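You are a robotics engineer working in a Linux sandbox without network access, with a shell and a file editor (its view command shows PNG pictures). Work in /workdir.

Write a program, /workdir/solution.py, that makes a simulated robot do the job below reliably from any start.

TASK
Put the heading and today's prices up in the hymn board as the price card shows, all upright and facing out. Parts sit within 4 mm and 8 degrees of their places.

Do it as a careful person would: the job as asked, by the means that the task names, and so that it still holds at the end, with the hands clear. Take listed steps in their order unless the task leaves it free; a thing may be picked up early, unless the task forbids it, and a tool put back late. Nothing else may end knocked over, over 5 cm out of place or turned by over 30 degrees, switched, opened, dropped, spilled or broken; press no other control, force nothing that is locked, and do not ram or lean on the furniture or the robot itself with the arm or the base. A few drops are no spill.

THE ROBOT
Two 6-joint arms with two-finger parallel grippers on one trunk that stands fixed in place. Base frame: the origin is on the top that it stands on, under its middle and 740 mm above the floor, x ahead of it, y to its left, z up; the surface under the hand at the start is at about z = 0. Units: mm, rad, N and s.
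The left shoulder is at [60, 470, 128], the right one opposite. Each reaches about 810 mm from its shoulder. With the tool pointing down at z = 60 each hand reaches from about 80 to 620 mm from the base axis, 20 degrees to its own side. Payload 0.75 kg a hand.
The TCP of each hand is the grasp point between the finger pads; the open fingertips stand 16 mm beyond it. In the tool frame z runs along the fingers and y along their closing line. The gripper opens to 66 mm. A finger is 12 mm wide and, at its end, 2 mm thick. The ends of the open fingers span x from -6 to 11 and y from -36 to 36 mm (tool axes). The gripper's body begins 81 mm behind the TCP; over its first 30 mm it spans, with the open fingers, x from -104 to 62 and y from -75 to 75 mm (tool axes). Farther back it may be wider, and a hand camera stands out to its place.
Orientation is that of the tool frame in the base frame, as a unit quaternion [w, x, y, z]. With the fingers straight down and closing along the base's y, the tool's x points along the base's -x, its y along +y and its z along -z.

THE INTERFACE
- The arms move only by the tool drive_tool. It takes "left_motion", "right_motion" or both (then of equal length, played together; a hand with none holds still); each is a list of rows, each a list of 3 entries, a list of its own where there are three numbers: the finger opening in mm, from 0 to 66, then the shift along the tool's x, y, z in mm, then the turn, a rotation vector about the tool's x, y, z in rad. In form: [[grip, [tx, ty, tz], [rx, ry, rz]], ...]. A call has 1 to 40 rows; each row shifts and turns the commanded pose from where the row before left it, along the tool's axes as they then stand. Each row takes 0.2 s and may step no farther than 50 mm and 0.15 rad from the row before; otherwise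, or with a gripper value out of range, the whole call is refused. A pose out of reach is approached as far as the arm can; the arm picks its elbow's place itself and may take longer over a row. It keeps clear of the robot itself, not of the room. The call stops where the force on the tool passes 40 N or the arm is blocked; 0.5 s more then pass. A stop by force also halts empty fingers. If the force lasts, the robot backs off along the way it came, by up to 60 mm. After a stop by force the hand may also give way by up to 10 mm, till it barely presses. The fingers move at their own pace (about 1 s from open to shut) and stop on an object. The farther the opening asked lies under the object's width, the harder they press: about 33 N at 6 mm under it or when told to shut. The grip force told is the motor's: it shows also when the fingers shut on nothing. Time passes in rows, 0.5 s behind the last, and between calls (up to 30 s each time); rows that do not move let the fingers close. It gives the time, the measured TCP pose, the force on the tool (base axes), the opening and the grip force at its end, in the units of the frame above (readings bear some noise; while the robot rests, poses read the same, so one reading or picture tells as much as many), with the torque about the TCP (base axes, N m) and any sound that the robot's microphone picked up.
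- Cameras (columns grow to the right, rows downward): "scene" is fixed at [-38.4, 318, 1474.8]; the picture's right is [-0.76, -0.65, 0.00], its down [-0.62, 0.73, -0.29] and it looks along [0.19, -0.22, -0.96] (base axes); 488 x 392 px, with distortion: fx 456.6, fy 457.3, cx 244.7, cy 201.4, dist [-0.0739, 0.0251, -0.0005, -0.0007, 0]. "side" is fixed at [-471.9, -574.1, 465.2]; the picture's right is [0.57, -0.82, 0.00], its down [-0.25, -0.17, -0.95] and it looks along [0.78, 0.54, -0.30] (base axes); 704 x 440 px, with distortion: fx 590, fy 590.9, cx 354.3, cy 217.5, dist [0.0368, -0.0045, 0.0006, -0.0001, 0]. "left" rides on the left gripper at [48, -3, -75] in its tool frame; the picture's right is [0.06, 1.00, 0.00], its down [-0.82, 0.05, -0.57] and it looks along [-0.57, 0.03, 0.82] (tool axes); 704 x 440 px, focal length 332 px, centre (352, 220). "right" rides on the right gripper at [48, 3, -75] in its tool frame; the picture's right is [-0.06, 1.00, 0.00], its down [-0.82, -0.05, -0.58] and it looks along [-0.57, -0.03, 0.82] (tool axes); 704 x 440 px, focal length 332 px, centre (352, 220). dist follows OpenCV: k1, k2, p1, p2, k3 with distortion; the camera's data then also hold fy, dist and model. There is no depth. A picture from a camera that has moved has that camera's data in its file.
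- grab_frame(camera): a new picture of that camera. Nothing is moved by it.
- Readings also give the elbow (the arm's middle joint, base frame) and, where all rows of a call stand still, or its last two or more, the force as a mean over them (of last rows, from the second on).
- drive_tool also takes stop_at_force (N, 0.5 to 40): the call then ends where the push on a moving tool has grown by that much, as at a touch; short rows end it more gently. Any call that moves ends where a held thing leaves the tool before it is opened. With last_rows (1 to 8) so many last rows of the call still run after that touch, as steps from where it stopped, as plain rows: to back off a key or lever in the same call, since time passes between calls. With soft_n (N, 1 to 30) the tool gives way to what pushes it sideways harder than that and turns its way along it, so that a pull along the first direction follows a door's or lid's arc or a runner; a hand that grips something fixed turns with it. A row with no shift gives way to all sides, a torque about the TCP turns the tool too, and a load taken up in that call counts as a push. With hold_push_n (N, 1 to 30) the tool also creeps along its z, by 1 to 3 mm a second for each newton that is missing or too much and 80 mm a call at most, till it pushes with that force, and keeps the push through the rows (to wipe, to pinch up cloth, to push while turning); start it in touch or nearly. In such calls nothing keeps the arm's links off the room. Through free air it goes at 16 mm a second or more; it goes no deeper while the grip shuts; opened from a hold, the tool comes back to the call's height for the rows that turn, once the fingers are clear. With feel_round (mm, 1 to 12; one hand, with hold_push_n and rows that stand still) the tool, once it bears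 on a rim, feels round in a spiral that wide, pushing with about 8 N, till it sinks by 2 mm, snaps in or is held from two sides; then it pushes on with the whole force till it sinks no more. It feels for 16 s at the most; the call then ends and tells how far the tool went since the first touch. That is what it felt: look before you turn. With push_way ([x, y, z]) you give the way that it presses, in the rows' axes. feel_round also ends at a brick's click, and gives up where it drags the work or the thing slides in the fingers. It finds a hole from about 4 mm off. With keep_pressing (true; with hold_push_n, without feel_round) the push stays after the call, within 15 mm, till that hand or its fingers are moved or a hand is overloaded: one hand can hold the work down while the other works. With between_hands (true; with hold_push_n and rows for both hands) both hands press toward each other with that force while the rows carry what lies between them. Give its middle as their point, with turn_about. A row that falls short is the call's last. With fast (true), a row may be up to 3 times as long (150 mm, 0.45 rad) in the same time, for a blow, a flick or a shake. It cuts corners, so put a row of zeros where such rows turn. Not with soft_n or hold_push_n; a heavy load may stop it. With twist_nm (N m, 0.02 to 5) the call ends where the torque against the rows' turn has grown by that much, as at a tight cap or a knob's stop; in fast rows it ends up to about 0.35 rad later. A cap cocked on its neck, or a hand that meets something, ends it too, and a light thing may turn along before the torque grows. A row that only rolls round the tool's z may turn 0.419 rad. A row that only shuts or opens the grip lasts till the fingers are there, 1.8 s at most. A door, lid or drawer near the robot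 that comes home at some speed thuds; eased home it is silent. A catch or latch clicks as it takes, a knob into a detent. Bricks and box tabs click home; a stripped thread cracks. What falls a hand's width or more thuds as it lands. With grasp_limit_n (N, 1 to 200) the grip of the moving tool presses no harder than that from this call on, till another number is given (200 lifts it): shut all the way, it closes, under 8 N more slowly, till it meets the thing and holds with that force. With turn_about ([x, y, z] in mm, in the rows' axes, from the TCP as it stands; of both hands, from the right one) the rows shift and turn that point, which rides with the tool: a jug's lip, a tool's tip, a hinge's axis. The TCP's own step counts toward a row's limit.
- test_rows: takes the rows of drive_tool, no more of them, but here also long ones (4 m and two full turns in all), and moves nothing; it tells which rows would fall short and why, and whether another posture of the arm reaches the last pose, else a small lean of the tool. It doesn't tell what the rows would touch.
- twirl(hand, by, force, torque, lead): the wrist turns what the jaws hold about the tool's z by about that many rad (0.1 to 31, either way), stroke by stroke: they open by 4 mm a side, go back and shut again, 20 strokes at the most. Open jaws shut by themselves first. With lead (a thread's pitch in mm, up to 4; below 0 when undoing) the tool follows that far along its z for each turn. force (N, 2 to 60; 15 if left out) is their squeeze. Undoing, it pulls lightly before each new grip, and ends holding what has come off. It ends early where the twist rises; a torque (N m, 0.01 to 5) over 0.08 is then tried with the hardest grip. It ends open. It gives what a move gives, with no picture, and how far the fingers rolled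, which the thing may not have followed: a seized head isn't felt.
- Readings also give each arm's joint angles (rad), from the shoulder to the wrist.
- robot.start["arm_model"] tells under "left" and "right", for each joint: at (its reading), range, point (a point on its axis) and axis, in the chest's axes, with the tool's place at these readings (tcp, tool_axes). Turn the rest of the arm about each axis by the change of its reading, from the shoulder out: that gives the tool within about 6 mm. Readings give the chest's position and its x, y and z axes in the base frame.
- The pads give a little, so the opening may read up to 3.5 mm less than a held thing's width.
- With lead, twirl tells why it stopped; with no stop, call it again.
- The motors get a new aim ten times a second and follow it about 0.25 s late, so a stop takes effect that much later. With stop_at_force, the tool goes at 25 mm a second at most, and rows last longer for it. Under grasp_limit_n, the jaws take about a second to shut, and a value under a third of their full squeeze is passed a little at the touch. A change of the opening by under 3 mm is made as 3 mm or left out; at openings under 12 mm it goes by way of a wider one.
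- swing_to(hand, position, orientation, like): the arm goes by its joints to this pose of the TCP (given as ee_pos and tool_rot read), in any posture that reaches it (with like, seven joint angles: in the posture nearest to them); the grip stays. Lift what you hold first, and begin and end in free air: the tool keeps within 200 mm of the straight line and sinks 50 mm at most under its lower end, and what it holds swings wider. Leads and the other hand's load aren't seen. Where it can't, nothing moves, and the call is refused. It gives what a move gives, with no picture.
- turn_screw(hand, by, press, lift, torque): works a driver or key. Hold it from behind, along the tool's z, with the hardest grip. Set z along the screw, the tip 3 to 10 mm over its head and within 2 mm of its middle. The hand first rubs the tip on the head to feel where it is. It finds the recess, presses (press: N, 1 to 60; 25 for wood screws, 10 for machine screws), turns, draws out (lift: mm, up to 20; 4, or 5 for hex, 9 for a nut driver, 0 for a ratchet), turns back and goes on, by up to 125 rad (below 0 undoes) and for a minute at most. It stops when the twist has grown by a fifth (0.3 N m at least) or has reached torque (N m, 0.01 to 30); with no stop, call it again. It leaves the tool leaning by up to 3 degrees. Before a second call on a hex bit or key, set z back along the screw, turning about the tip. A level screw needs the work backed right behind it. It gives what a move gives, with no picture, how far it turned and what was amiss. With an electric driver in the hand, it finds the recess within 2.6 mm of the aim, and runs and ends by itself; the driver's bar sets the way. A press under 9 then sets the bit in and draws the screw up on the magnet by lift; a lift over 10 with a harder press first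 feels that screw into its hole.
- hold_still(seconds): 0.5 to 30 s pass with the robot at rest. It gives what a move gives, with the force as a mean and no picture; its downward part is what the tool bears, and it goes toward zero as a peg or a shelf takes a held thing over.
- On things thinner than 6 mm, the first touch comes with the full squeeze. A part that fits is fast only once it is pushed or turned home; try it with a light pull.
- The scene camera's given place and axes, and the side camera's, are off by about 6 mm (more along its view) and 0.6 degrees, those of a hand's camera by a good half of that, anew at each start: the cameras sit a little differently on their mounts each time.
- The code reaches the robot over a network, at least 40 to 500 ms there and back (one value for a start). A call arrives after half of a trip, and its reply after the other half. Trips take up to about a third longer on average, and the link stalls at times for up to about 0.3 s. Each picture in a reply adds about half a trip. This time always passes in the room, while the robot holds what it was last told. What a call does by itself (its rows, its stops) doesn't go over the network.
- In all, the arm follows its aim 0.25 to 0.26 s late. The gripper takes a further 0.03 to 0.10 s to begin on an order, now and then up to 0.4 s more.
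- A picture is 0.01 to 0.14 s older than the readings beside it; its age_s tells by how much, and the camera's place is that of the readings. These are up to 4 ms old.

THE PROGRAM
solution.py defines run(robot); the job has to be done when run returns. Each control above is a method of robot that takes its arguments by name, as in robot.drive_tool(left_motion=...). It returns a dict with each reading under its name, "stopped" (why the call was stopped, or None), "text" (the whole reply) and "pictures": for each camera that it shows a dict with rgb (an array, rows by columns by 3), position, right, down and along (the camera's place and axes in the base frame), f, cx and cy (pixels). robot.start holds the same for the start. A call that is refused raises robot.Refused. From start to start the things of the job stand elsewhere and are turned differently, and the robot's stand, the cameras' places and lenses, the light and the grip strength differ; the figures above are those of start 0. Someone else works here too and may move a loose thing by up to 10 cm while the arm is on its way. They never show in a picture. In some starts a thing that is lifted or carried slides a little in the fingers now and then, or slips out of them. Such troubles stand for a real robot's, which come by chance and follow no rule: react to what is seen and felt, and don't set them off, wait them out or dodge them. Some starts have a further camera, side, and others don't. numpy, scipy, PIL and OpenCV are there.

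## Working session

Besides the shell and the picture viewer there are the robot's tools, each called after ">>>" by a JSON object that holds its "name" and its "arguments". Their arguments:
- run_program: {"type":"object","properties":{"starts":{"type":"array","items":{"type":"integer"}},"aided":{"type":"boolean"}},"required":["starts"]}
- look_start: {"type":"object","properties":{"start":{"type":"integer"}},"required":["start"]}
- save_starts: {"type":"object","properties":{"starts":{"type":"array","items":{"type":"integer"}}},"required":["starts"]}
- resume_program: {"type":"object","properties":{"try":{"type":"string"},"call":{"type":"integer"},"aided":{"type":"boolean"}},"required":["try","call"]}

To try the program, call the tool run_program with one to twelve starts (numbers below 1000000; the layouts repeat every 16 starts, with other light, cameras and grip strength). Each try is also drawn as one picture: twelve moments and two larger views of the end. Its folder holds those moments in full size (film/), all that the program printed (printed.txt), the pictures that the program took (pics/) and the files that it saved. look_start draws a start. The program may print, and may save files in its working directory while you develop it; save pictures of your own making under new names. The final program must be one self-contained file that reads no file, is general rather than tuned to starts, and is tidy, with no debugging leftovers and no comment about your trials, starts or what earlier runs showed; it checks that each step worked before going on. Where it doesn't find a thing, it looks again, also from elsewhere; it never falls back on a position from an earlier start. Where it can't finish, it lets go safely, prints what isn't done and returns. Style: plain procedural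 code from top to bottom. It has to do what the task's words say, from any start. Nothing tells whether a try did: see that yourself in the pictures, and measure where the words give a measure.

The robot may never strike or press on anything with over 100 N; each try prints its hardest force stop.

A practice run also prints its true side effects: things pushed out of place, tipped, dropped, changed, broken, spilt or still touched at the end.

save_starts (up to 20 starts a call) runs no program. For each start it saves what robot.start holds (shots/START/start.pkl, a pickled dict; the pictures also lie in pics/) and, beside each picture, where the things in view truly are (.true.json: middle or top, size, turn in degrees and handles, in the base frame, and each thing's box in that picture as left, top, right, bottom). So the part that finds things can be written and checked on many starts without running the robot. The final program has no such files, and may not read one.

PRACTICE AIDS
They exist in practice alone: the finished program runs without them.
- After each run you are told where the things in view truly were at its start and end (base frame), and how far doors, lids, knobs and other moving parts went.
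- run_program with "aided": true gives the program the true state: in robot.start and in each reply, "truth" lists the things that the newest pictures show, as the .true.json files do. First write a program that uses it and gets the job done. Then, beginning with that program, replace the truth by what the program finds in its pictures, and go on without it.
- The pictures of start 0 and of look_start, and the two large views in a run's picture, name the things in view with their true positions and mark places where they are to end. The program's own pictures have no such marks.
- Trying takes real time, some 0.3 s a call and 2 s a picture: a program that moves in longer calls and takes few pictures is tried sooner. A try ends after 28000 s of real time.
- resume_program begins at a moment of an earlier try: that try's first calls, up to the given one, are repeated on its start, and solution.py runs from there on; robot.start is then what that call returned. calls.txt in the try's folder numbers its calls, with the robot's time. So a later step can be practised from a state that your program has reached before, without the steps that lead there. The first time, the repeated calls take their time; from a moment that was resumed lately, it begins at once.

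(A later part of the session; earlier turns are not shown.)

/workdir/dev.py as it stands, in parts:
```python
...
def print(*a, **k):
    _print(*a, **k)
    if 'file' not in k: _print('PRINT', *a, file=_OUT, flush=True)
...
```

```bash
cd /workdir && cat solution.py | sed -n 1,420p
```

```text
"""Put the heading and the day's prices up in the hymn board, as the price card shows.

The scene camera tells roughly where the board, the two racks and the card stand. The hand
cameras then fit edge models of these things, and one Kalman filter keeps both their places
and the arms' joint errors. The card's words and digits are matched against the plates' faces,
and each plate is taken by its top edge, carried over and lowered into its slot, while the
other hand's camera watches how it lies in the fingers and whether it is seated. A plate that
slips out is looked for and taken up again, by way of the other hand where it lies badly.

A thing's own frame lies on the table: u to the right as seen from its front, v to its back,
z up. A plate's frame lies at the middle of its lower edge. Lengths are in mm.
"""
from contextlib import suppress
from itertools import product
from types import SimpleNamespace

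import cv2
import numpy as np
from scipy.ndimage import map_coordinates, maximum_filter
from scipy.optimize import linear_sum_assignment
from scipy.sparse.csgraph import dijkstra
from scipy.spatial import ConvexHull, KDTree
from scipy.spatial.transform import Rotation

# The plates.
PLATE_SIZE = {"tile": (42.0, 64.0), "slat": (120.0, 64.0), "heading": (170.0, 88.0)}
THICKNESS = 6.0
# By how many degrees a plate is tipped to enter its slot.
TIP = {"tile": 10.0, "slat": 5.0, "heading": 4.0}
# Where a standing plate may be held: how far beside its middle and how far under its top.
GRIP_POINTS = {"tile": [(0, 12)], "slat": [(0, 24), (0, 18), (0, 12), (35, 20)],
               "heading": [(0, 40), (0, 29), (0, 18), (25, 40), (50, 43)]}
# How a lying plate may be held by two edges: their distance, the opening, and u and z of the place.
PINCHES = {"tile": [(42.0, 49.0, 0, z) for z in (38, 46, 26, 12)] + [(64.0, 66.0, 0, 32)],
           "slat": [(64.0, 66.0, u, 32) for u in (0, -22, 22, -43, 43)],
           "heading": [(57.5, 66.0, u, 29) for u in (-74, 74)]}

# The board and the card.
SLOT_DEPTH = 14.3
TREAD_Z = [26.3, 78.3, 130.3, 182.3]
TREAD_FRONT = [-88.85, -38.85, 11.15, 61.15]
SLOT_V = [-75.0, -25.0, 25.0, 75.0]
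COLUMNS = [("slat", -72.0), ("tile", 25.0), ("tile", 77.0)]
SLOT_NAMES = [f"the {row} row's {part}" for row in ("bottom", "middle", "top")
              for part in ("slat", "first digit", "second digit")] + ["the heading"]
CARD_LEAN = np.radians(30.0)
CARD_COLUMNS = [(-155.5, -0.5), (16.0, 66.4), (74.8, 125.2)]
CARD_ROWS = [(27.0, 76.6), (87.0, 136.6), (147.0, 196.6)]

# The robot.
JOINTS = [0, 1, 3, 4, 5, 6]
JOINT_ERRORS = [0.001, 0.02, 0.025, 0.04, 0.04, 0.08]
JOINT_DRIFT = [0.002, 0.002, 0.002, 0.004, 0.003, 0.004]
CAMERA_ERRORS = [0.006, 0.006, 0.006]
WIDE, AJAR, LOOSE, NARROW = 66.0, 28.0, 20.0, 16.0
RETRIES = 3
FINGER_OUTLINE = np.array([[14.7, 18.1, -20.0], [7.7, 1.5, 16.0], [7.7, 0.0, 16.0],
                           [-2.3, 0.0, 16.0], [-17.0, 4.0, -25.0]])


# ---------------------------------------------------------------- poses and solids

def rot(vector):
    return cv2.Rodrigues(np.array(vector, float))[0]


def turn_of(matrix):
    return Rotation.from_matrix(matrix).as_rotvec()


def pose(position=(0, 0, 0), turn=(0, 0, 0)):
    result = np.eye(4)
    result[:3, :3] = rot(turn)
    result[:3, 3] = position
    return result


def pose_from(position, axes):
    result = np.eye(4)
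    result[:3, :3] = Rotation.from_matrix(axes).as_matrix()
    result[:3, 3] = position
    return result


def inv(frame):
    result = np.eye(4)
    result[:3, :3] = frame[:3, :3].T
    result[:3, 3] = -frame[:3, :3].T @ frame[:3, 3]
    return result


def apply(frame, points):
    return np.asarray(points, float) @ frame[:3, :3].T + frame[:3, 3]


def difference(start, end):
    """The shift and the turn from one pose to another, in the first one's axes."""
    step = inv(start) @ end
    return np.r_[step[:3, 3], turn_of(step[:3, :3])]


def between(start, end, step):
    """Poses along the straight line, about step mm apart, without the first."""
    change = difference(start, end)
    count = int(max(np.linalg.norm(change[:3]), 250 * np.linalg.norm(change[3:])) / step) + 1
    return [start @ pose(change[:3] * k / count, change[3:] * k / count) for k in range(1, count + 1)]


def grid(*axes):
    return np.array(np.meshgrid(*axes, indexing="ij"), float).reshape(len(axes), -1).T


def solid(points):
    """The convex hull of points: its face planes, and its edges with the two faces at each."""
    points = np.array(points, float)
    hull = ConvexHull(points)
    planes, face = np.unique(hull.equations.round(5) + 0.0, axis=0, return_inverse=True)
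    face = face.ravel()
    edges = [[*np.delete(corners, k), face[i], face[other]]
             for i, corners in enumerate(hull.simplices)
             for k, other in enumerate(hull.neighbors[i]) if face[i] < face[other]]
    return SimpleNamespace(points=points, planes=planes, edges=np.array(edges))


def moved(body, frame):
    return SimpleNamespace(points=apply(frame, body.points), planes=body.planes @ inv(frame), edges=body.edges)


def first_hit(bodies, origin, rays):
    """For each ray, the multiple of it at which it first enters one of the solids."""
    nearest = np.full(len(rays), np.inf)
    for body in bodies:
        rate = rays @ body.planes[:, :3].T + 1e-12
        reach = -(body.planes @ np.r_[origin, 1]) / rate
        enter = np.where(rate < 0, reach, 0).max(1)
        leave = np.where(rate > 0, reach, np.inf).min(1)
        nearest = np.minimum(nearest, np.where(enter < leave, enter, np.inf))
    return nearest


def plate_solid(kind):
    width, height = PLATE_SIZE[kind]
    if kind == "heading":
        half = [(width / 2, 0), (width / 2, 52.8), (0, height)]
    else:
        radius = 11.0
        half = [(width / 2, 0)] + [(width / 2 - radius * (1 - np.cos(a)), height - radius * (1 - np.sin(a)))
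                                   for a in np.linspace(0, np.pi / 2, 5)]
    return solid(np.unique([(s * u, t * THICKNESS / 2, z) for u, z in half for s in (-1, 1) for t in (-1, 1)], axis=0))


PLATES = {kind: plate_solid(kind) for kind in PLATE_SIZE}


# ---------------------------------------------------------------- models of the things

def new_slot(kind, u, v, floor, filled):
    """A slot. Its writing is that of its plate's face; what the card shows for it is wanted."""
    return SimpleNamespace(kind=kind, frame=pose([u, v, floor]), filled=filled, writing=None, wanted=None, done=False)


def line(start, end, dark_side, signed=True, weight=1.0):
    """A straight edge. An unsigned one may be darker on either side."""
    return np.r_[start, end, dark_side, signed, weight].astype(float)


def rim_lines(slot, z, weight):
    """The outline of a slot's dark inside, just under its bevel."""
    u, v = PLATE_SIZE[slot.kind][0] / 2 + 0.75, 3.6
    lines = []
    for s in (-1, 1):
        lines.append(line(*apply(slot.frame, [[-u, s * v, z], [u, s * v, z]]), [0, -s, 0], weight=weight))
        lines.append(line(*apply(slot.frame, [[s * u, -2.4, z], [s * u, 2.4, z]]), [-s, 0, 0], weight=2 * weight))
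    return lines


def new_thing(name, index, slots, solids, lines):
    return SimpleNamespace(name=name, index=np.arange(index, index + 3), slots=slots, solids=solids, lines=lines,
                           stray=new_slot("tile", 0, 0, 0, False), behind=None, scene_place=None, confirmed=False)


def board_model(index):
    slots = [new_slot(kind, u, v, z - SLOT_DEPTH, False)
             for row, v, z in zip(3 * [COLUMNS] + [[("heading", 0.0)]], SLOT_V, TREAD_Z) for kind, u in row]
    inner, outer, back = 145.0, 156.8, 88.8
    solids, lines = [], [rim for slot in slots for rim in rim_lines(slot, SLOT_DEPTH - 1, 1.0)]
    for front, rear, z in zip(TREAD_FRONT, TREAD_FRONT[1:] + [back], TREAD_Z):
        solids.append(solid(grid([-inner, inner], [front + 0.5, back - 0.5], [0, z - 1.6])))
        lines.append(line([-inner, front, z], [inner, front, z], [0, 1, 1], False, 0.6))
        lines += [line([s * inner, front + 2, z], [s * inner, rear - 2, z], [s, 0, 0], False, 0.6) for s in (-1, 1)]
    lines.append(line([-inner, back, TREAD_Z[3]], [inner, back, TREAD_Z[3]], [0, -1, -1], False, 0.6))
    cheek = [(-92, 0), (-92, 35.8), (78, 221.5), (93, 207.3), (93, 0)]
    for s in (-1, 1):
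        solids.append(solid([(s * u, v, z) for u in (inner + 0.5, outer - 0.5) for v, z in cheek]))
        lines += [line([s * u, -89, 40.3], [s * u, 76.6, 221.1], [-s, 0, 0], False, 0.3) for u in (inner, outer)]
    return new_thing("hymn board", index, slots, solids, lines)


def rack_model(name, index, size, slots):
    base = solid(grid([-size[0] / 2, size[0] / 2], [-size[1] / 2, size[1] / 2], [0, 16.4]))
    corners = np.array([[-1, -1], [1, -1], [1, 1], [-1, 1], [-1, -1]]) * size / 2
    lines = [line([*a, 18], [*b, 18], [*(a + b), 0], False, 0.05) for a, b in zip(corners, corners[1:])]
    slots = [new_slot(kind, u, v, 6.0, True) for kind, u, v in slots]
    return new_thing(name, index, slots, [base], lines + [rim for slot in slots for rim in rim_lines(slot, 11, 0.15)])


def on_card(u, s):
    """The point of the card's face that lies s up its slope."""
    return np.stack(np.broadcast_arrays(u, np.sin(CARD_LEAN) * s, np.cos(CARD_LEAN) * s), -1)


def card_model(index):
    lines = []
    for left, right in CARD_COLUMNS:
        for low, high in CARD_ROWS:
            lines += [line(on_card(left + 6, s), on_card(right - 6, s), on_card(0, way), weight=0.05)
                      for s, way in ((low, 1), (high, -1))]
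            lines += [line(on_card(u, low + 6), on_card(u, high - 6), [way, 0, 0], weight=0.05)
                      for u, way in ((left, 1), (right, -1))]
    body = solid([(u, v, z) for u in (-210, 210) for v, z in ((2, 0), (195, 0), (155, 265))])
    return new_thing("price card", index, [], [body], lines)


def plates_in(thing, but=None):
    slots = thing.slots + [thing.stray]
    return [moved(PLATES[slot.kind], slot.frame) for slot in slots if slot.filled and slot is not but]


def thing_pose(thing, state):
    x, y, yaw = state[thing.index]
    return pose([x, y, 0], [0, 0, yaw])


# ---------------------------------------------------------------- kinematics

def new_arm(start, hand):
    model, chest = start["arm_model"][hand], np.array(start["chest position"])
    axes = np.array(model["axis"])[JOINTS]
    arm = SimpleNamespace(
        hand=hand, side=1 if hand == "left" else -1,
        zero=np.array(model["at"])[JOINTS], axes=axes / np.linalg.norm(axes, axis=1)[:, None],
        points=np.array(model["point"])[JOINTS] + chest, limits=np.array(model["range"])[JOINTS],
        tool=pose_from(model["tcp"] + chest, np.array(model["tool_axes"]).T),
        grip=WIDE, way=np.zeros(6), bias=np.zeros((3, 6)), held=None, in_hand=None, seen=set(),
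        state=np.zeros(21), covariance=np.diag(np.r_[JOINT_ERRORS, CAMERA_ERRORS, np.ones(12)] ** 2))
    take_readings(arm, start)
    arm.command = arm.read.copy()
    arm.lens = arm.eye = inv(arm.read) @ camera_pose(start["pictures"][hand])
    return arm


def take_readings(arm, reply):
    w, x, y, z = reply[arm.hand + "_tool_rot"]
    arm.read = pose(reply[arm.hand + "_ee_pos"], Rotation.from_quat([x, y, z, w]).as_rotvec())
    arm.joints = inverse(arm, arm.read, np.array(reply[arm.hand + "_joint angles"])[JOINTS])[0]
    arm.opening = reply[arm.hand + "_opening"]


def links(arm, joints):
    """The tool's pose, and the axis and a point of each joint."""
    turn, shift = np.eye(3), np.zeros(3)
    axes, points = np.empty((6, 3)), np.empty((6, 3))
    for k, angle in enumerate(joints - arm.zero):
        axes[k], points[k] = turn @ arm.axes[k], turn @ arm.points[k] + shift
        turn = turn @ rot(arm.axes[k] * angle)
        shift = points[k] - turn @ arm.points[k]
    frame = np.eye(4)
    frame[:3, :3], frame[:3, 3] = turn, shift
    return frame @ arm.tool, axes, points


def forward(arm, joints):
    return links(arm, joints)[0]


def inverse(arm, target, seed=None):
    """Joint angles for a pose of the tool, and whether they reach it well within their range."""
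    if seed is None:
        wrist = apply(target, [0, 0, -200]) - arm.points[0]
        bearing, facing = np.arctan2(wrist[1], wrist[0]), np.arctan2(target[1, 0], target[0, 0])
        seed = [-arm.side * bearing, 0, 1.5, 0, 1.6, arm.side * ((facing - bearing) % (2 * np.pi) - np.pi)]
    joints = np.array(seed, float)
    for _ in range(30):
        tool, axes, points = links(arm, joints)
        error = np.r_[target[:3, 3] - tool[:3, 3], 200 * turn_of(target[:3, :3] @ tool[:3, :3].T)]
        if np.abs(error).max() < 0.01:
            low, high = arm.limits.T
            return joints, bool((joints > low + 0.15).all() and (joints < high - 0.1).all() and joints[4] > 0.25)
        rates = np.c_[np.cross(axes, tool[:3, 3] - points), 200 * axes].T
        step = np.linalg.solve(rates.T @ rates + 10 * np.eye(6), rates.T @ error)
        joints += step * min(1, 0.4 / np.abs(step).max())
    return joints, False


def tool_pose(arm):
    """Where the tool truly is, as far as the pictures have shown the joints' errors."""
    return forward(arm, arm.joints + arm.state[:6])


def joints_for(arm, target, seed=None):
    """The joint readings at which the tool truly has this pose."""
    error = arm.state[:6]
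    joints, reached = inverse(arm, target, None if seed is None else seed + error)
    return joints - error, reached


# ---------------------------------------------------------------- moving an arm

class Trouble(Exception):
    """A step didn't work."""


class NoWay(Trouble):
    """An arm can't get to where it is wanted."""


class Astray(Trouble):
    """A plate isn't in the fingers, and has to be looked for."""


def lag(arm, joints, way):
    """How far each joint's command has to lie beyond the joint to bring it there in that way."""
    reach = np.linalg.norm(forward(arm, joints)[:2, 3] - arm.points[0, :2]) - 380
    load = np.array([0, -13.2 - 0.062 * reach, -10.5, 0, -1.5, 0])
    friction = np.array([5.4, 10.1 + 0.013 * reach, 7.5, 2.7, 2.5, 5.5])
    return (load + way * friction) / 1000 + arm.bias[way.astype(int), np.arange(6)]


def joint_distance(change):
    """About how far a change of the joints moves the hand."""
    return np.linalg.norm(change * [500, 500, 450, 250, 250, 250], axis=-1)


def note_motion(job, reply):
    """Take over a move's readings, also of the resting arm, which creeps. The joints' errors drift with the way gone."""
    for arm in job.arms:
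        before = arm.joints
        take_readings(arm, reply)
        way = np.linalg.norm(arm.joints - before)
        arm.covariance[range(6), range(6)] += min(0.0006, way) ** 2 + np.square(JOINT_DRIFT) * way


def swing(job, arm, joints):
    """Go to nearby joint angles by an absolute command, as the sum of the rows drifts."""
    joints = joints + lag(arm, joints, arm.way)
    command = forward(arm, joints)
    x, y, z, w = Rotation.from_matrix(command[:3, :3]).as_quat().tolist()
    with suppress(job.robot.Refused):
        note_motion(job, job.robot.swing_to(hand=arm.hand, position=command[:3, 3].tolist(), orientation=[w, x, y, z],
                                            like=np.insert(joints, 2, 0).tolist()))
        arm.command = command


def send(job, arm, commands):
    """Play commanded poses as rows."""
    for first in range(0, len(commands), 40):
        rows = []
        for command in commands[first:first + 40]:
            step = difference(arm.command, command)
            rows.append([float(arm.grip), step[:3].tolist(), step[3:].tolist()])
            arm.command = command
        reply = job.robot.drive_tool(**{arm.hand + "_motion": rows})
        note_motion(job, reply)
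        if reply["stopped"]:
            arm.way, arm.command = np.zeros(6), arm.read
            swing(job, arm, arm.joints)
        if arm.held and arm.opening < 1.5:
            arm.held = None
            raise Astray("it slipped out of the fingers")
        if reply["stopped"]:
            raise Trouble(f"the {arm.hand} arm was stopped: {reply['stopped']}")


def drive(job, arm, path, free=True):
    """Follow a path of joint angles, making up for friction. In free air, learn from what is left."""
    commands, last = [arm.command], arm.joints
    for joints in path:
        moving = np.abs(joints - last) > 0.0007
        arm.way = np.where(moving, np.sign(joints - last), arm.way)
        last = np.where(moving, joints, last)
        commands += between(commands[-1], forward(arm, last + lag(arm, last, arm.way)), 36)
    send(job, arm, commands[1:] + commands[-1:])
    if free:
        arm.bias[arm.way.astype(int), np.arange(6)] += 0.6 * np.clip(last - arm.joints, -0.005, 0.005)
        arm.bias = np.clip(arm.bias, -0.02, 0.02)


def glide(job, arm, targets, step=10, free=True):
    """Take the tool along straight lines through these poses."""
    path, poses = [arm.joints], [tool_pose(arm)] + targets
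    for start, end in zip(poses, poses[1:]):
        for target in between(start, end, step):
            joints, reached = joints_for(arm, target, path[-1])
            if not reached:
                raise NoWay(f"the {arm.hand} arm can't reach")
            path.append(joints)
    drive(job, arm, path[1:], free)


def set_grip(job, arm, opening):
    arm.grip = opening
    send(job, arm, [arm.command])
    if abs(arm.opening - opening) > 3:
        send(job, arm, [arm.command] * 2)


# ---------------------------------------------------------------- keeping clear

def box_points(xs, ys, zs):
    """Points on the faces of a box, 12 mm apart at the most."""
    points = grid(*[np.linspace(low, high, int(np.ceil((high - low) / 12)) + 1) for low, high in (xs, ys, zs)])
    return points[((points == points.min(0)) | (points == points.max(0))).any(1)]


HAND_BODY = [box_points((-24, 24), (-75, 75), (-90, -78)), box_points((45, 66), (-10, 10), (-87, -65)),
             box_points((-104, -55), (-22, 22), (-133, -97)), box_points((-36, 36), (-36, 36), (-240, -100))[::3]]
FINGER_BODY = np.array([(x, y, z) for back, front, outer, z in ((-2, 8, 2, 16), (-6, 10, 7, 4), (-11, 13, 13, -8),
                                                                (-17, 15, 18, -20), (-22, 22, 22, -32), (-28, 28, 25, -45),
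                                                                (-28, 28, 25, -60))
                        for x in (back, (back + front) / 2, front) for y in (0, outer / 2, outer)])
```

>>> {"name": "run_program", "arguments": {"starts": [226,227,228,229,230,231,232,233,234,235,236,238]}}

```text
start 226: the program ran to its end; ended at 645 s after 418 calls; force stops 0; side effects: none; picture: runs/037_start226/film.png
truly, at the start (base frame, mm): hymn board middle [264.0, 45.0, 111.0], turned -91.0 degrees; heading board middle [525.0, 355.0, 50.0], turned -90.0 degrees; tea slat middle [475.0, 355.0, 38.0], turned -90.0 degrees; number eight tile middle [311.0, -179.0, 38.0], turned -67.0 degrees; number zero tile middle [279.0, -258.0, 38.0], turned -67.0 degrees; coffee slat middle [325.0, 355.0, 38.0], turned -90.0 degrees; number nine tile middle [248.0, -337.0, 38.0], turned -67.0 degrees; number five tile middle [335.0, -234.0, 38.0], turned -67.0 degrees; doughnut slat middle [425.0, 355.0, 38.0], turned -90.0 degrees; number six tile middle [256.0, -203.0, 38.0], turned -67.0 degrees; number five tile middle [201.0, -226.0, 38.0], turned -67.0 degrees; number two tile middle [358.0, -289.0, 38.0], turned -67.0 degrees; number rack middle [279.0, -258.0, 9.0], turned -67.0 degrees; number three tile middle [224.0, -281.0, 38.0], turned -67.0 degrees; number seven tile middle [303.0, -313.0, 38.0], turned -67.0 degrees; price card middle [608.0, -217.0, 133.0], turned -97.0 degrees
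truly, at the end (base frame, mm): hymn board middle [264.0, 45.0, 111.0], turned -91.0 degrees; heading board middle [338.0, 44.0, 212.0], turned -90.0 degrees; tea slat middle [289.0, 117.0, 148.0], turned -90.0 degrees; number eight tile middle [288.0, 20.0, 148.0], turned -91.0 degrees; number zero tile middle [287.0, -32.0, 148.0], turned -91.0 degrees; coffee slat middle [239.0, 118.0, 96.0], turned -91.0 degrees; number nine tile middle [238.0, 20.0, 96.0], turned -91.0 degrees; number five tile middle [187.0, -30.0, 44.0], turned -91.0 degrees; doughnut slat middle [189.0, 118.0, 44.0], turned -90.0 degrees; number six tile middle [188.0, 21.0, 44.0], turned -91.0 degrees; number five tile middle [237.0, -31.0, 96.0], turned -91.0 degrees; number three tile middle [224.0, -282.0, 38.0], turned -67.0 degrees; number rack middle [279.0, -258.0, 9.0], turned -67.0 degrees; number seven tile middle [302.0, -314.0, 38.0], turned -67.0 degrees; number two tile middle [358.0, -290.0, 38.0], turned -67.0 degrees; cocoa slat middle [372.0, 355.0, 38.0], turned -90.0 degrees
The heading and all prices are up.

start 227: the program ran to its end; ended at 842 s after 437 calls; force stops 0; side effects: none; picture: runs/037_start227/film.png
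truly, at the start (base frame, mm): hymn board middle [338.0, 60.0, 111.0], turned -88.0 degrees; heading board middle [403.0, 340.0, 50.0], turned -107.0 degrees; tea slat middle [355.0, 355.0, 38.0], turned -107.0 degrees; number eight tile middle [329.0, -175.0, 38.0], turned -68.0 degrees; number zero tile middle [295.0, -252.0, 38.0], turned -68.0 degrees; coffee slat middle [212.0, 399.0, 38.0], turned -107.0 degrees; number nine tile middle [261.0, -330.0, 38.0], turned -68.0 degrees; number five tile middle [351.0, -230.0, 38.0], turned -68.0 degrees; doughnut slat middle [307.0, 370.0, 38.0], turned -107.0 degrees; number six tile middle [273.0, -197.0, 38.0], turned -68.0 degrees; number five tile middle [217.0, -219.0, 38.0], turned -68.0 degrees; number two tile middle [373.0, -286.0, 38.0], turned -68.0 degrees; number rack middle [295.0, -252.0, 9.0], turned -68.0 degrees; number three tile middle [239.0, -274.0, 38.0], turned -68.0 degrees; number seven tile middle [317.0, -308.0, 38.0], turned -68.0 degrees; price card middle [587.0, -200.0, 133.0], turned -92.0 degrees
truly, at the end (base frame, mm): hymn board middle [338.0, 60.0, 111.0], turned -88.0 degrees; heading board middle [413.0, 62.0, 212.0], turned -88.0 degrees; tea slat middle [360.0, 132.0, 148.0], turned -88.0 degrees; number eight tile middle [364.0, 36.0, 148.0], turned -88.0 degrees; number zero tile middle [366.0, -17.0, 148.0], turned -88.0 degrees; coffee slat middle [310.0, 130.0, 96.0], turned -88.0 degrees; number nine tile middle [314.0, 33.0, 96.0], turned -88.0 degrees; number five tile middle [266.0, -20.0, 44.0], turned -88.0 degrees; doughnut slat middle [261.0, 128.0, 44.0], turned -88.0 degrees; number six tile middle [263.0, 31.0, 44.0], turned -88.0 degrees; number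 five tile middle [316.0, -18.0, 96.0], turned -88.0 degrees; number three tile middle [240.0, -275.0, 38.0], turned -69.0 degrees; cocoa slat middle [259.0, 385.0, 38.0], turned -107.0 degrees; number rack middle [295.0, -253.0, 9.0], turned -69.0 degrees; number seven tile middle [317.0, -308.0, 38.0], turned -69.0 degrees; slat rack middle [307.0, 370.0, 9.0], turned -107.0 degrees
The heading and all prices are up.

start 228: the program ran to its end; ended at 701 s after 434 calls; force stops 0; side effects: none; picture: runs/037_start228/film.png
truly, at the start (base frame, mm): hymn board middle [325.0, 55.0, 111.0], turned -86.0 degrees; heading board middle [382.0, 348.0, 50.0], turned -92.0 degrees; tea slat middle [332.0, 350.0, 38.0], turned -92.0 degrees; number eight tile middle [314.0, -237.0, 38.0], turned -115.0 degrees; number zero tile middle [234.0, -265.0, 38.0], turned -115.0 degrees; coffee slat middle [182.0, 355.0, 38.0], turned -92.0 degrees; number nine tile middle [154.0, -294.0, 38.0], turned -115.0 degrees; number five tile middle [288.0, -291.0, 38.0], turned -115.0 degrees; doughnut slat middle [282.0, 351.0, 38.0], turned -92.0 degrees; number six tile middle [260.0, -211.0, 38.0], turned -115.0 degrees; number five tile middle [206.0, -185.0, 38.0], turned -115.0 degrees; number three tile middle [180.0, -240.0, 38.0], turned -115.0 degrees; number rack middle [234.0, -265.0, 9.0], turned -115.0 degrees; number seven tile middle [208.0, -320.0, 38.0], turned -115.0 degrees; number two tile middle [263.0, -345.0, 38.0], turned -115.0 degrees; cocoa slat middle [232.0, 353.0, 38.0], turned -92.0 degrees
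truly, at the end (base frame, mm): hymn board middle [325.0, 55.0, 111.0], turned -86.0 degrees; heading board middle [399.0, 61.0, 212.0], turned -86.0 degrees; tea slat middle [344.0, 129.0, 148.0], turned -86.0 degrees; number eight tile middle [351.0, 31.0, 148.0], turned -86.0 degrees; number zero tile middle [355.0, -20.0, 148.0], turned -85.0 degrees; coffee slat middle [295.0, 125.0, 96.0], turned -86.0 degrees; number nine tile middle [302.0, 27.0, 96.0], turned -86.0 degrees; number five tile middle [256.0, -28.0, 44.0], turned -86.0 degrees; doughnut slat middle [245.0, 121.0, 44.0], turned -86.0 degrees; number six tile middle [252.0, 25.0, 44.0], turned -86.0 degrees; number five tile middle [306.0, -24.0, 96.0], turned -86.0 degrees; number three tile middle [183.0, -242.0, 38.0], turned -116.0 degrees; number seven tile middle [211.0, -322.0, 38.0], turned -116.0 degrees; cocoa slat middle [231.0, 353.0, 38.0], turned -92.0 degrees; number rack middle [238.0, -268.0, 9.0], turned -116.0 degrees; number two tile middle [265.0, -348.0, 38.0], turned -116.0 degrees
The heading and all prices are up.

start 229: the program ran to its end; ended at 765 s after 424 calls; force stops 0; side effects: none; picture: runs/037_start229/film.png
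truly, at the start (base frame, mm): hymn board middle [243.0, 95.0, 111.0], turned -99.0 degrees; heading board middle [407.0, 433.0, 50.0], turned -83.0 degrees; tea slat middle [357.0, 427.0, 38.0], turned -83.0 degrees; number eight tile middle [318.0, -141.0, 38.0], turned -64.0 degrees; number zero tile middle [291.0, -222.0, 38.0], turned -64.0 degrees; coffee slat middle [208.0, 407.0, 38.0], turned -83.0 degrees; number nine tile middle [264.0, -302.0, 38.0], turned -64.0 degrees; number five tile middle [345.0, -195.0, 38.0], turned -64.0 degrees; doughnut slat middle [308.0, 420.0, 38.0], turned -83.0 degrees; number six tile middle [265.0, -168.0, 38.0], turned -64.0 degrees; number five tile middle [211.0, -194.0, 38.0], turned -64.0 degrees; number three tile middle [237.0, -248.0, 38.0], turned -64.0 degrees; number rack middle [291.0, -222.0, 9.0], turned -64.0 degrees; number two tile middle [371.0, -249.0, 38.0], turned -64.0 degrees; number seven tile middle [318.0, -276.0, 38.0], turned -64.0 degrees; cocoa slat middle [258.0, 414.0, 38.0], turned -83.0 degrees
truly, at the end (base frame, mm): hymn board middle [243.0, 95.0, 111.0], turned -99.0 degrees; heading board middle [317.0, 83.0, 212.0], turned -99.0 degrees; tea slat middle [279.0, 162.0, 148.0], turned -99.0 degrees; number eight tile middle [263.0, 66.0, 148.0], turned -99.0 degrees; number zero tile middle [255.0, 16.0, 148.0], turned -99.0 degrees; coffee slat middle [230.0, 171.0, 96.0], turned -99.0 degrees; number nine tile middle [214.0, 75.0, 96.0], turned -99.0 degrees; number five tile middle [156.0, 31.0, 44.0], turned -99.0 degrees; doughnut slat middle [180.0, 178.0, 44.0], turned -100.0 degrees; number six tile middle [165.0, 83.0, 44.0], turned -99.0 degrees; number five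 tile middle [206.0, 24.0, 96.0], turned -99.0 degrees; number three tile middle [237.0, -249.0, 38.0], turned -64.0 degrees; cocoa slat middle [258.0, 414.0, 38.0], turned -83.0 degrees; number rack middle [291.0, -222.0, 9.0], turned -64.0 degrees; number seven tile middle [318.0, -276.0, 38.0], turned -64.0 degrees; number two tile middle [371.0, -249.0, 38.0], turned -64.0 degrees
The heading and all prices are up.

start 230: the program ran to its end; ended at 700 s after 448 calls; force stops 0; side effects: none; picture: runs/037_start230/film.png
truly, at the start (base frame, mm): hymn board middle [286.0, 38.0, 111.0], turned -87.0 degrees; heading board middle [528.0, 356.0, 50.0], turned -81.0 degrees; tea slat middle [478.0, 348.0, 38.0], turned -81.0 degrees; number eight tile middle [252.0, -182.0, 38.0], turned -74.0 degrees; number zero tile middle [210.0, -256.0, 38.0], turned -74.0 degrees; coffee slat middle [330.0, 324.0, 38.0], turned -81.0 degrees; number nine tile middle [169.0, -330.0, 38.0], turned -74.0 degrees; number five tile middle [268.0, -240.0, 38.0], turned -74.0 degrees; doughnut slat middle [429.0, 340.0, 38.0], turned -81.0 degrees; number six tile middle [194.0, -199.0, 38.0], turned -74.0 degrees; number five tile middle [137.0, -215.0, 38.0], turned -74.0 degrees; cocoa slat middle [380.0, 332.0, 38.0], turned -81.0 degrees; number two tile middle [284.0, -298.0, 38.0], turned -74.0 degrees; number three tile middle [153.0, -272.0, 38.0], turned -74.0 degrees; number rack middle [210.0, -256.0, 9.0], turned -74.0 degrees; number seven tile middle [227.0, -314.0, 38.0], turned -74.0 degrees
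truly, at the end (base frame, mm): hymn board middle [286.0, 38.0, 111.0], turned -87.0 degrees; heading board middle [361.0, 42.0, 212.0], turned -87.0 degrees; tea slat middle [307.0, 112.0, 148.0], turned -87.0 degrees; number eight tile middle [313.0, 15.0, 148.0], turned -87.0 degrees; number zero tile middle [315.0, -37.0, 148.0], turned -87.0 degrees; coffee slat middle [258.0, 108.0, 96.0], turned -87.0 degrees; number nine tile middle [262.0, 11.0, 96.0], turned -87.0 degrees; number five tile middle [216.0, -43.0, 44.0], turned -87.0 degrees; doughnut slat middle [208.0, 105.0, 44.0], turned -87.0 degrees; number six tile middle [213.0, 9.0, 44.0], turned -87.0 degrees; number five tile middle [266.0, -40.0, 96.0], turned -87.0 degrees; number three tile middle [153.0, -273.0, 38.0], turned -75.0 degrees; number seven tile middle [227.0, -315.0, 38.0], turned -75.0 degrees; number rack middle [211.0, -257.0, 9.0], turned -75.0 degrees; number two tile middle [284.0, -299.0, 38.0], turned -75.0 degrees
The heading and all prices are up.

start 231: the program ran to its end; ended at 858 s after 433 calls; force stops 0; side effects: none; picture: runs/037_start231/film.png
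truly, at the start (base frame, mm): hymn board middle [188.0, 108.0, 111.0], turned -83.0 degrees; heading board middle [407.0, 448.0, 50.0], turned -77.0 degrees; tea slat middle [358.0, 437.0, 38.0], turned -77.0 degrees; number eight tile middle [285.0, -169.0, 38.0], turned -113.0 degrees; number zero tile middle [206.0, -201.0, 38.0], turned -113.0 degrees; coffee slat middle [212.0, 404.0, 38.0], turned -77.0 degrees; number nine tile middle [127.0, -233.0, 38.0], turned -113.0 degrees; number five tile middle [261.0, -225.0, 38.0], turned -113.0 degrees; doughnut slat middle [309.0, 426.0, 38.0], turned -77.0 degrees; number six tile middle [229.0, -146.0, 38.0], turned -113.0 degrees; number five tile middle [174.0, -122.0, 38.0], turned -113.0 degrees; cocoa slat middle [261.0, 415.0, 38.0], turned -77.0 degrees; slat rack middle [309.0, 426.0, 9.0], turned -77.0 degrees; number two tile middle [238.0, -280.0, 38.0], turned -113.0 degrees; price card middle [523.0, -288.0, 133.0], turned -77.0 degrees; number seven tile middle [183.0, -256.0, 38.0], turned -113.0 degrees
truly, at the end (base frame, mm): hymn board middle [188.0, 108.0, 111.0], turned -83.0 degrees; heading board middle [263.0, 117.0, 212.0], turned -83.0 degrees; tea slat middle [205.0, 183.0, 148.0], turned -83.0 degrees; number eight tile middle [216.0, 86.0, 148.0], turned -83.0 degrees; number zero tile middle [222.0, 35.0, 148.0], turned -83.0 degrees; coffee slat middle [155.0, 176.0, 96.0], turned -83.0 degrees; number nine tile middle [166.0, 81.0, 96.0], turned -83.0 degrees; number five tile middle [173.0, 29.0, 96.0], turned -83.0 degrees; doughnut slat middle [105.0, 170.0, 44.0], turned -83.0 degrees; number six tile middle [117.0, 75.0, 44.0], turned -83.0 degrees; number five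 tile middle [123.0, 23.0, 44.0], turned -83.0 degrees; number three tile middle [149.0, -177.0, 38.0], turned -113.0 degrees; number seven tile middle [181.0, -256.0, 38.0], turned -113.0 degrees; number two tile middle [237.0, -279.0, 38.0], turned -113.0 degrees; number rack middle [205.0, -201.0, 9.0], turned -113.0 degrees; cocoa slat middle [260.0, 415.0, 38.0], turned -77.0 degrees
The heading and all prices are up.

start 232: the program ran to its end; ended at 711 s after 442 calls; force stops 0; side effects: none; picture: runs/037_start232/film.png
truly, at the start (base frame, mm): hymn board middle [309.0, -59.0, 111.0], turned -94.0 degrees; heading board middle [383.0, 269.0, 50.0], turned -89.0 degrees; tea slat middle [333.0, 268.0, 38.0], turned -89.0 degrees; number eight tile middle [333.0, -294.0, 38.0], turned -83.0 degrees; number zero tile middle [281.0, -361.0, 38.0], turned -83.0 degrees; coffee slat middle [183.0, 267.0, 38.0], turned -89.0 degrees; number nine tile middle [229.0, -428.0, 38.0], turned -83.0 degrees; number five tile middle [340.0, -353.0, 38.0], turned -83.0 degrees; doughnut slat middle [283.0, 268.0, 38.0], turned -89.0 degrees; number six tile middle [274.0, -301.0, 38.0], turned -83.0 degrees; number five tile middle [214.0, -308.0, 38.0], turned -83.0 degrees; number three tile middle [221.0, -368.0, 38.0], turned -83.0 degrees; number two tile middle [348.0, -413.0, 38.0], turned -83.0 degrees; number rack middle [281.0, -361.0, 9.0], turned -83.0 degrees; number seven tile middle [288.0, -420.0, 38.0], turned -83.0 degrees; slat rack middle [283.0, 268.0, 9.0], turned -89.0 degrees
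truly, at the end (base frame, mm): hymn board middle [309.0, -59.0, 111.0], turned -94.0 degrees; heading board middle [384.0, -64.0, 212.0], turned -94.0 degrees; tea slat middle [339.0, 12.0, 148.0], turned -94.0 degrees; number eight tile middle [333.0, -85.0, 148.0], turned -93.0 degrees; number zero tile middle [330.0, -137.0, 148.0], turned -93.0 degrees; coffee slat middle [289.0, 15.0, 96.0], turned -94.0 degrees; number nine tile middle [283.0, -82.0, 96.0], turned -93.0 degrees; number five tile middle [230.0, -131.0, 44.0], turned -93.0 degrees; doughnut slat middle [239.0, 18.0, 44.0], turned -94.0 degrees; number six tile middle [233.0, -79.0, 44.0], turned -93.0 degrees; number five tile middle [280.0, -134.0, 96.0], turned -93.0 degrees; cocoa slat middle [234.0, 267.0, 38.0], turned -89.0 degrees; number three tile middle [222.0, -368.0, 38.0], turned -83.0 degrees; slat rack middle [284.0, 268.0, 9.0], turned -89.0 degrees; number rack middle [282.0, -361.0, 9.0], turned -83.0 degrees; number seven tile middle [289.0, -420.0, 38.0], turned -83.0 degrees
The heading and all prices are up.

start 233: the program ran to its end; ended at 950 s after 466 calls; force stops 0; side effects: none; picture: runs/037_start233/film.png
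truly, at the start (base frame, mm): hymn board middle [258.0, 55.0, 111.0], turned -94.0 degrees; heading board middle [402.0, 350.0, 50.0], turned -104.0 degrees; tea slat middle [354.0, 362.0, 38.0], turned -104.0 degrees; number eight tile middle [274.0, -203.0, 38.0], turned -102.0 degrees; number zero tile middle [203.0, -250.0, 38.0], turned -102.0 degrees; coffee slat middle [208.0, 400.0, 38.0], turned -104.0 degrees; number nine tile middle [132.0, -296.0, 38.0], turned -102.0 degrees; number five tile middle [262.0, -262.0, 38.0], turned -102.0 degrees; doughnut slat middle [305.0, 375.0, 38.0], turned -104.0 degrees; number six tile middle [216.0, -191.0, 38.0], turned -102.0 degrees; number five tile middle [157.0, -178.0, 38.0], turned -102.0 degrees; number two tile middle [249.0, -321.0, 38.0], turned -102.0 degrees; number rack middle [203.0, -250.0, 9.0], turned -102.0 degrees; cocoa slat middle [257.0, 387.0, 38.0], turned -104.0 degrees; number three tile middle [144.0, -237.0, 38.0], turned -102.0 degrees; number seven tile middle [191.0, -308.0, 38.0], turned -102.0 degrees
truly, at the end (base frame, mm): hymn board middle [258.0, 55.0, 111.0], turned -94.0 degrees; heading board middle [333.0, 50.0, 212.0], turned -94.0 degrees; tea slat middle [287.0, 126.0, 148.0], turned -94.0 degrees; number eight tile middle [281.0, 30.0, 148.0], turned -94.0 degrees; number zero tile middle [278.0, -22.0, 148.0], turned -93.0 degrees; coffee slat middle [237.0, 129.0, 96.0], turned -94.0 degrees; number nine tile middle [231.0, 32.0, 96.0], turned -93.0 degrees; number five tile middle [178.0, -16.0, 44.0], turned -94.0 degrees; doughnut slat middle [187.0, 131.0, 44.0], turned -94.0 degrees; number six tile middle [181.0, 35.0, 44.0], turned -94.0 degrees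; number five tile middle [228.0, -20.0, 96.0], turned -94.0 degrees; number three tile middle [144.0, -237.0, 38.0], turned -102.0 degrees; number seven tile middle [190.0, -308.0, 38.0], turned -102.0 degrees; number rack middle [203.0, -250.0, 9.0], turned -102.0 degrees; number two tile middle [249.0, -321.0, 38.0], turned -102.0 degrees; cocoa slat middle [257.0, 387.0, 38.0], turned -104.0 degrees
The heading and all prices are up.

start 234: the program ran to its end; ended at 723 s after 464 calls; force stops 0; side effects: none; picture: runs/037_start234/film.png
truly, at the start (base frame, mm): hymn board middle [283.0, -64.0, 111.0], turned -91.0 degrees; heading board middle [308.0, 254.0, 50.0], turned -89.0 degrees; tea slat middle [258.0, 252.0, 38.0], turned -89.0 degrees; number eight tile middle [325.0, -280.0, 38.0], turned -84.0 degrees; number zero tile middle [272.0, -346.0, 38.0], turned -84.0 degrees; coffee slat middle [108.0, 249.0, 38.0], turned -89.0 degrees; number nine tile middle [219.0, -413.0, 38.0], turned -84.0 degrees; number five tile middle [332.0, -340.0, 38.0], turned -84.0 degrees; doughnut slat middle [208.0, 251.0, 38.0], turned -89.0 degrees; number six tile middle [266.0, -287.0, 38.0], turned -84.0 degrees; number five tile middle [206.0, -293.0, 38.0], turned -84.0 degrees; number two tile middle [338.0, -400.0, 38.0], turned -84.0 degrees; number three tile middle [212.0, -353.0, 38.0], turned -84.0 degrees; number seven tile middle [279.0, -406.0, 38.0], turned -84.0 degrees; number rack middle [272.0, -346.0, 9.0], turned -84.0 degrees; price card middle [510.0, -383.0, 133.0], turned -93.0 degrees
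truly, at the end (base frame, mm): hymn board middle [283.0, -64.0, 111.0], turned -91.0 degrees; heading board middle [358.0, -65.0, 212.0], turned -91.0 degrees; tea slat middle [310.0, 7.0, 148.0], turned -91.0 degrees; number eight tile middle [308.0, -89.0, 148.0], turned -91.0 degrees; number zero tile middle [307.0, -141.0, 148.0], turned -91.0 degrees; coffee slat middle [260.0, 9.0, 96.0], turned -91.0 degrees; number nine tile middle [258.0, -88.0, 96.0], turned -91.0 degrees; number five tile middle [257.0, -141.0, 96.0], turned -91.0 degrees; doughnut slat middle [210.0, 10.0, 44.0], turned -91.0 degrees; number six tile middle [208.0, -87.0, 44.0], turned -91.0 degrees; number five tile middle [207.0, -140.0, 44.0], turned -91.0 degrees; cocoa slat middle [158.0, 250.0, 38.0], turned -89.0 degrees; number three tile middle [213.0, -354.0, 38.0], turned -84.0 degrees; slat rack middle [208.0, 251.0, 9.0], turned -89.0 degrees; number rack middle [272.0, -347.0, 9.0], turned -84.0 degrees; number seven tile middle [279.0, -407.0, 38.0], turned -84.0 degrees
The heading and all prices are up.

start 235: the program ran to its end; ended at 797 s after 431 calls; force stops 0; side effects: none; picture: runs/037_start235/film.png
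truly, at the start (base frame, mm): hymn board middle [330.0, 52.0, 111.0], turned -81.0 degrees; heading board middle [411.0, 352.0, 50.0], turned -103.0 degrees; tea slat middle [362.0, 363.0, 38.0], turned -103.0 degrees; number eight tile middle [241.0, -188.0, 38.0], turned -80.0 degrees; number zero tile middle [192.0, -257.0, 38.0], turned -80.0 degrees; coffee slat middle [216.0, 397.0, 38.0], turned -103.0 degrees; number nine tile middle [143.0, -326.0, 38.0], turned -80.0 degrees; number five tile middle [251.0, -247.0, 38.0], turned -80.0 degrees; doughnut slat middle [313.0, 374.0, 38.0], turned -103.0 degrees; number six tile middle [182.0, -198.0, 38.0], turned -80.0 degrees; number five tile middle [123.0, -208.0, 38.0], turned -80.0 degrees; number two tile middle [261.0, -306.0, 38.0], turned -80.0 degrees; number seven tile middle [202.0, -316.0, 38.0], turned -80.0 degrees; number rack middle [192.0, -257.0, 9.0], turned -80.0 degrees; number three tile middle [133.0, -267.0, 38.0], turned -80.0 degrees; cocoa slat middle [264.0, 386.0, 38.0], turned -103.0 degrees
truly, at the end (base frame, mm): hymn board middle [330.0, 52.0, 111.0], turned -81.0 degrees; heading board middle [404.0, 62.0, 212.0], turned -81.0 degrees; tea slat middle [344.0, 126.0, 148.0], turned -81.0 degrees; number eight tile middle [358.0, 30.0, 148.0], turned -81.0 degrees; number zero tile middle [366.0, -21.0, 148.0], turned -81.0 degrees; coffee slat middle [294.0, 119.0, 96.0], turned -81.0 degrees; number nine tile middle [309.0, 24.0, 96.0], turned -81.0 degrees; number five tile middle [267.0, -36.0, 44.0], turned -81.0 degrees; doughnut slat middle [245.0, 111.0, 44.0], turned -81.0 degrees; number six tile middle [259.0, 16.0, 44.0], turned -82.0 degrees; number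 five tile middle [317.0, -27.0, 96.0], turned -82.0 degrees; number three tile middle [131.0, -268.0, 38.0], turned -81.0 degrees; number seven tile middle [200.0, -317.0, 38.0], turned -80.0 degrees; number rack middle [190.0, -258.0, 9.0], turned -81.0 degrees; number two tile middle [260.0, -307.0, 38.0], turned -80.0 degrees; cocoa slat middle [263.0, 386.0, 38.0], turned -103.0 degrees
The heading and all prices are up.

start 236: the program ran to its end; ended at 720 s after 467 calls; force stops 0; side effects: none; picture: runs/037_start236/film.png
truly, at the start (base frame, mm): hymn board middle [282.0, -44.0, 111.0], turned -84.0 degrees; heading board middle [435.0, 251.0, 50.0], turned -110.0 degrees; tea slat middle [389.0, 268.0, 38.0], turned -110.0 degrees; number eight tile middle [358.0, -295.0, 38.0], turned -73.0 degrees; number zero tile middle [318.0, -370.0, 38.0], turned -73.0 degrees; coffee slat middle [248.0, 320.0, 38.0], turned -110.0 degrees; number nine tile middle [279.0, -445.0, 38.0], turned -73.0 degrees; number five tile middle [376.0, -352.0, 38.0], turned -73.0 degrees; doughnut slat middle [342.0, 286.0, 38.0], turned -110.0 degrees; number six tile middle [301.0, -312.0, 38.0], turned -73.0 degrees; number five tile middle [243.0, -330.0, 38.0], turned -73.0 degrees; number three tile middle [261.0, -387.0, 38.0], turned -73.0 degrees; number seven tile middle [336.0, -427.0, 38.0], turned -73.0 degrees; number rack middle [318.0, -370.0, 9.0], turned -73.0 degrees; number two tile middle [393.0, -410.0, 38.0], turned -73.0 degrees; cocoa slat middle [295.0, 303.0, 38.0], turned -110.0 degrees
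truly, at the end (base frame, mm): hymn board middle [282.0, -44.0, 111.0], turned -84.0 degrees; heading board middle [357.0, -36.0, 212.0], turned -84.0 degrees; tea slat middle [299.0, 29.0, 148.0], turned -84.0 degrees; number eight tile middle [309.0, -67.0, 148.0], turned -84.0 degrees; number zero tile middle [315.0, -119.0, 148.0], turned -84.0 degrees; coffee slat middle [249.0, 24.0, 96.0], turned -84.0 degrees; number nine tile middle [260.0, -72.0, 96.0], turned -84.0 degrees; number five tile middle [266.0, -124.0, 96.0], turned -84.0 degrees; doughnut slat middle [200.0, 18.0, 44.0], turned -84.0 degrees; number six tile middle [210.0, -78.0, 44.0], turned -84.0 degrees; number five tile middle [217.0, -130.0, 44.0], turned -83.0 degrees; number three tile middle [257.0, -388.0, 38.0], turned -73.0 degrees; cocoa slat middle [293.0, 304.0, 38.0], turned -110.0 degrees; number rack middle [315.0, -371.0, 9.0], turned -73.0 degrees; slat rack middle [340.0, 286.0, 9.0], turned -110.0 degrees; number seven tile middle [332.0, -429.0, 38.0], turned -73.0 degrees
The heading and all prices are up.

start 238: the program ran to its end; ended at 797 s after 436 calls; force stops 0; side effects: none; picture: runs/037_start238/film.png
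truly, at the start (base frame, mm): hymn board middle [249.0, -3.0, 111.0], turned -92.0 degrees; heading board middle [373.0, 338.0, 50.0], turned -72.0 degrees; tea slat middle [325.0, 323.0, 38.0], turned -72.0 degrees; number eight tile middle [261.0, -229.0, 38.0], turned -56.0 degrees; number zero tile middle [244.0, -312.0, 38.0], turned -56.0 degrees; coffee slat middle [182.0, 277.0, 38.0], turned -72.0 degrees; number nine tile middle [228.0, -395.0, 38.0], turned -56.0 degrees; number five tile middle [294.0, -279.0, 38.0], turned -56.0 degrees; doughnut slat middle [278.0, 308.0, 38.0], turned -72.0 degrees; number six tile middle [211.0, -262.0, 38.0], turned -56.0 degrees; number five tile middle [161.0, -296.0, 38.0], turned -56.0 degrees; number two tile middle [328.0, -329.0, 38.0], turned -56.0 degrees; number seven tile middle [278.0, -362.0, 38.0], turned -56.0 degrees; price card middle [592.0, -336.0, 133.0], turned -89.0 degrees; number rack middle [244.0, -312.0, 9.0], turned -56.0 degrees; number three tile middle [195.0, -345.0, 38.0], turned -56.0 degrees
truly, at the end (base frame, mm): hymn board middle [249.0, -3.0, 111.0], turned -92.0 degrees; heading board middle [324.0, -5.0, 212.0], turned -91.0 degrees; tea slat middle [276.0, 68.0, 148.0], turned -91.0 degrees; number eight tile middle [273.0, -28.0, 148.0], turned -92.0 degrees; number zero tile middle [272.0, -80.0, 148.0], turned -92.0 degrees; coffee slat middle [226.0, 69.0, 96.0], turned -91.0 degrees; number nine tile middle [223.0, -28.0, 96.0], turned -92.0 degrees; number five tile middle [172.0, -78.0, 44.0], turned -92.0 degrees; doughnut slat middle [176.0, 70.0, 44.0], turned -91.0 degrees; number six tile middle [174.0, -26.0, 44.0], turned -92.0 degrees; number five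 tile middle [222.0, -79.0, 96.0], turned -92.0 degrees; number three tile middle [193.0, -346.0, 38.0], turned -56.0 degrees; cocoa slat middle [229.0, 292.0, 38.0], turned -72.0 degrees; number rack middle [243.0, -313.0, 9.0], turned -56.0 degrees; number seven tile middle [276.0, -363.0, 38.0], turned -56.0 degrees; slat rack middle [277.0, 308.0, 9.0], turned -72.0 degrees
The heading and all prices are up.
```

```bash
cd /workdir && cp solution.py final_v8.py && cp -r src src_v8 && cat > /tmp/meas2.py <<'E'
import numpy as np
# board; heading; tea 8 0; coffee 9 5; doughnut 6 5
R={
226:"264 45 -91|338 44 212 -90|289 117 148 -90|288 20 148 -91|287 -32 148 -91|239 118 96 -91|238 20 96 -91|237 -31 96 -91|189 118 44 -90|188 21 44 -91|187 -30 44 -91",
227:"338 60 -88|413 62 212 -88|360 132 148 -88|364 36 148 -88|366 -17 148 -88|310 130 96 -88|314 33 96 -88|316 -18 96 -88|261 128 44 -88|263 31 44 -88|266 -20 44 -88",
228:"325 55 -86|399 61 212 -86|344 129 148 -86|351 31 148 -86|355 -20 148 -85|295 125 96 -86|302 27 96 -86|306 -24 96 -86|245 121 44 -86|252 25 44 -86|256 -28 44 -86",
229:"243 95 -99|317 83 212 -99|279 162 148 -99|263 66 148 -99|255 16 148 -99|230 171 96 -99|214 75 96 -99|206 24 96 -99|180 178 44 -100|165 83 44 -99|156 31 44 -99",
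230:"286 38 -87|361 42 212 -87|307 112 148 -87|313 15 148 -87|315 -37 148 -87|258 108 96 -87|262 11 96 -87|266 -40 96 -87|208 105 44 -87|213 9 44 -87|216 -43 44 -87",
231:"188 108 -83|263 117 212 -83|205 183 148 -83|216 86 148 -83|222 35 148 -83|155 176 96 -83|166 81 96 -83|173 29 96 -83|105 170 44 -83|117 75 44 -83|123 23 44 -83",
232:"309 -59 -94|384 -64 212 -94|339 12 148 -94|333 -85 148 -93|330 -137 148 -93|289 15 96 -94|283 -82 96 -93|280 -134 96 -93|239 18 44 -94|233 -79 44 -93|230 -131 44 -93",
233:"258 55 -94|333 50 212 -94|287 126 148 -94|281 30 148 -94|278 -22 148 -93|237 129 96 -94|231 32 96 -93|228 -20 96 -94|187 131 44 -94|181 35 44 -94|178 -16 44 -94",
234:"283 -64 -91|358 -65 212 -91|310 7 148 -91|308 -89 148 -91|307 -141 148 -91|260 9 96 -91|258 -88 96 -91|257 -141 96 -91|210 10 44 -91|208 -87 44 -91|207 -140 44 -91",
235:"330 52 -81|404 62 212 -81|344 126 148 -81|358 30 148 -81|366 -21 148 -81|294 119 96 -81|309 24 96 -81|317 -27 96 -82|245 111 44 -81|259 16 44 -82|267 -36 44 -81",
236:"282 -44 -84|357 -36 212 -84|299 29 148 -84|309 -67 148 -84|315 -119 148 -84|249 24 96 -84|260 -72 96 -84|266 -124 96 -84|200 18 44 -84|210 -78 44 -84|217 -130 44 -83",
238:"249 -3 -92|324 -5 212 -91|276 68 148 -91|273 -28 148 -92|272 -80 148 -92|226 69 96 -91|223 -28 96 -92|222 -79 96 -92|176 70 44 -91|174 -26 44 -92|172 -78 44 -92"}
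W=[(0,75,212)]+[(u,v,z) for v,z in((25,148),(-25,96),(-75,44)) for u in(-72,25,77)]
for s,t in R.items():
    b,*P=[np.array(x.split(),float) for x in t.split('|')]; a=np.radians(b[2]); M=np.array([[np.cos(a),np.sin(a)],[-np.sin(a),np.cos(a)]])
    e=[np.linalg.norm(np.r_[M@(p[:2]-b[:2]),p[2]]-w) for p,w in zip(P,W)]
    print(s,'worst %.1f mm, %.0f deg'%(max(e),max(abs(p[3]-b[2]) for p in P)))
E
python /tmp/meas2.py; for d in runs/037_*; do echo "$d: $(cat $d/printed.txt | tr '\n' '|')"; done; grep -n -i -E "open\(|pickle|truth|imwrite|debug|start [0-9]|TODO" solution.py; grep -n "print(" solution.py; ls runs/037_start233 runs/037_start233/film; grep -i -c thud runs/037_*/calls.txt
```

```text
226 worst 1.4 mm, 1 deg
227 worst 1.7 mm, 0 deg
228 worst 1.3 mm, 1 deg
229 worst 1.2 mm, 1 deg
230 worst 1.2 mm, 0 deg
231 worst 1.1 mm, 0 deg
232 worst 1.5 mm, 1 deg
233 worst 1.7 mm, 1 deg
234 worst 1.0 mm, 0 deg
235 worst 1.7 mm, 1 deg
236 worst 2.2 mm, 1 deg
238 worst 1.7 mm, 1 deg
runs/037_start226: The heading and all prices are up.|
runs/037_start227: The heading and all prices are up.|
runs/037_start228: The heading and all prices are up.|
runs/037_start229: The heading and all prices are up.|
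runs/037_start230: The heading and all prices are up.|
runs/037_start231: The heading and all prices are up.|
runs/037_start232: The heading and all prices are up.|
runs/037_start233: The heading and all prices are up.|
runs/037_start234: The heading and all prices are up.|
runs/037_start235: The heading and all prices are up.|
runs/037_start236: The heading and all prices are up.|
runs/037_start238: The heading and all prices are up.|
1652:            print(f"{step.__name__}: {trouble}")
1668:            print(trouble)
1703:        print(trouble)
1710:    print("Not done: " + ", ".join(missing) if missing else "The heading and all prices are up.")
runs/037_start233:
calls.txt
film
film.png
pics
printed.txt
solution.py

runs/037_start233/film:
00_0s.png
01_41s.png
02_86s.png
03_147s.png
04_223s.png
05_340s.png
06_450s.png
07_527s.png
08_613s.png
09_737s.png
10_854s.png
11_950s.png
runs/037_start226/calls.txt:0
runs/037_start227/calls.txt:0
runs/037_start228/calls.txt:0
runs/037_start229/calls.txt:0
runs/037_start230/calls.txt:0
runs/037_start231/calls.txt:0
runs/037_start232/calls.txt:0
runs/037_start233/calls.txt:0
runs/037_start234/calls.txt:0
runs/037_start235/calls.txt:0
runs/037_start236/calls.txt:0
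runs/037_start238/calls.txt:0
```

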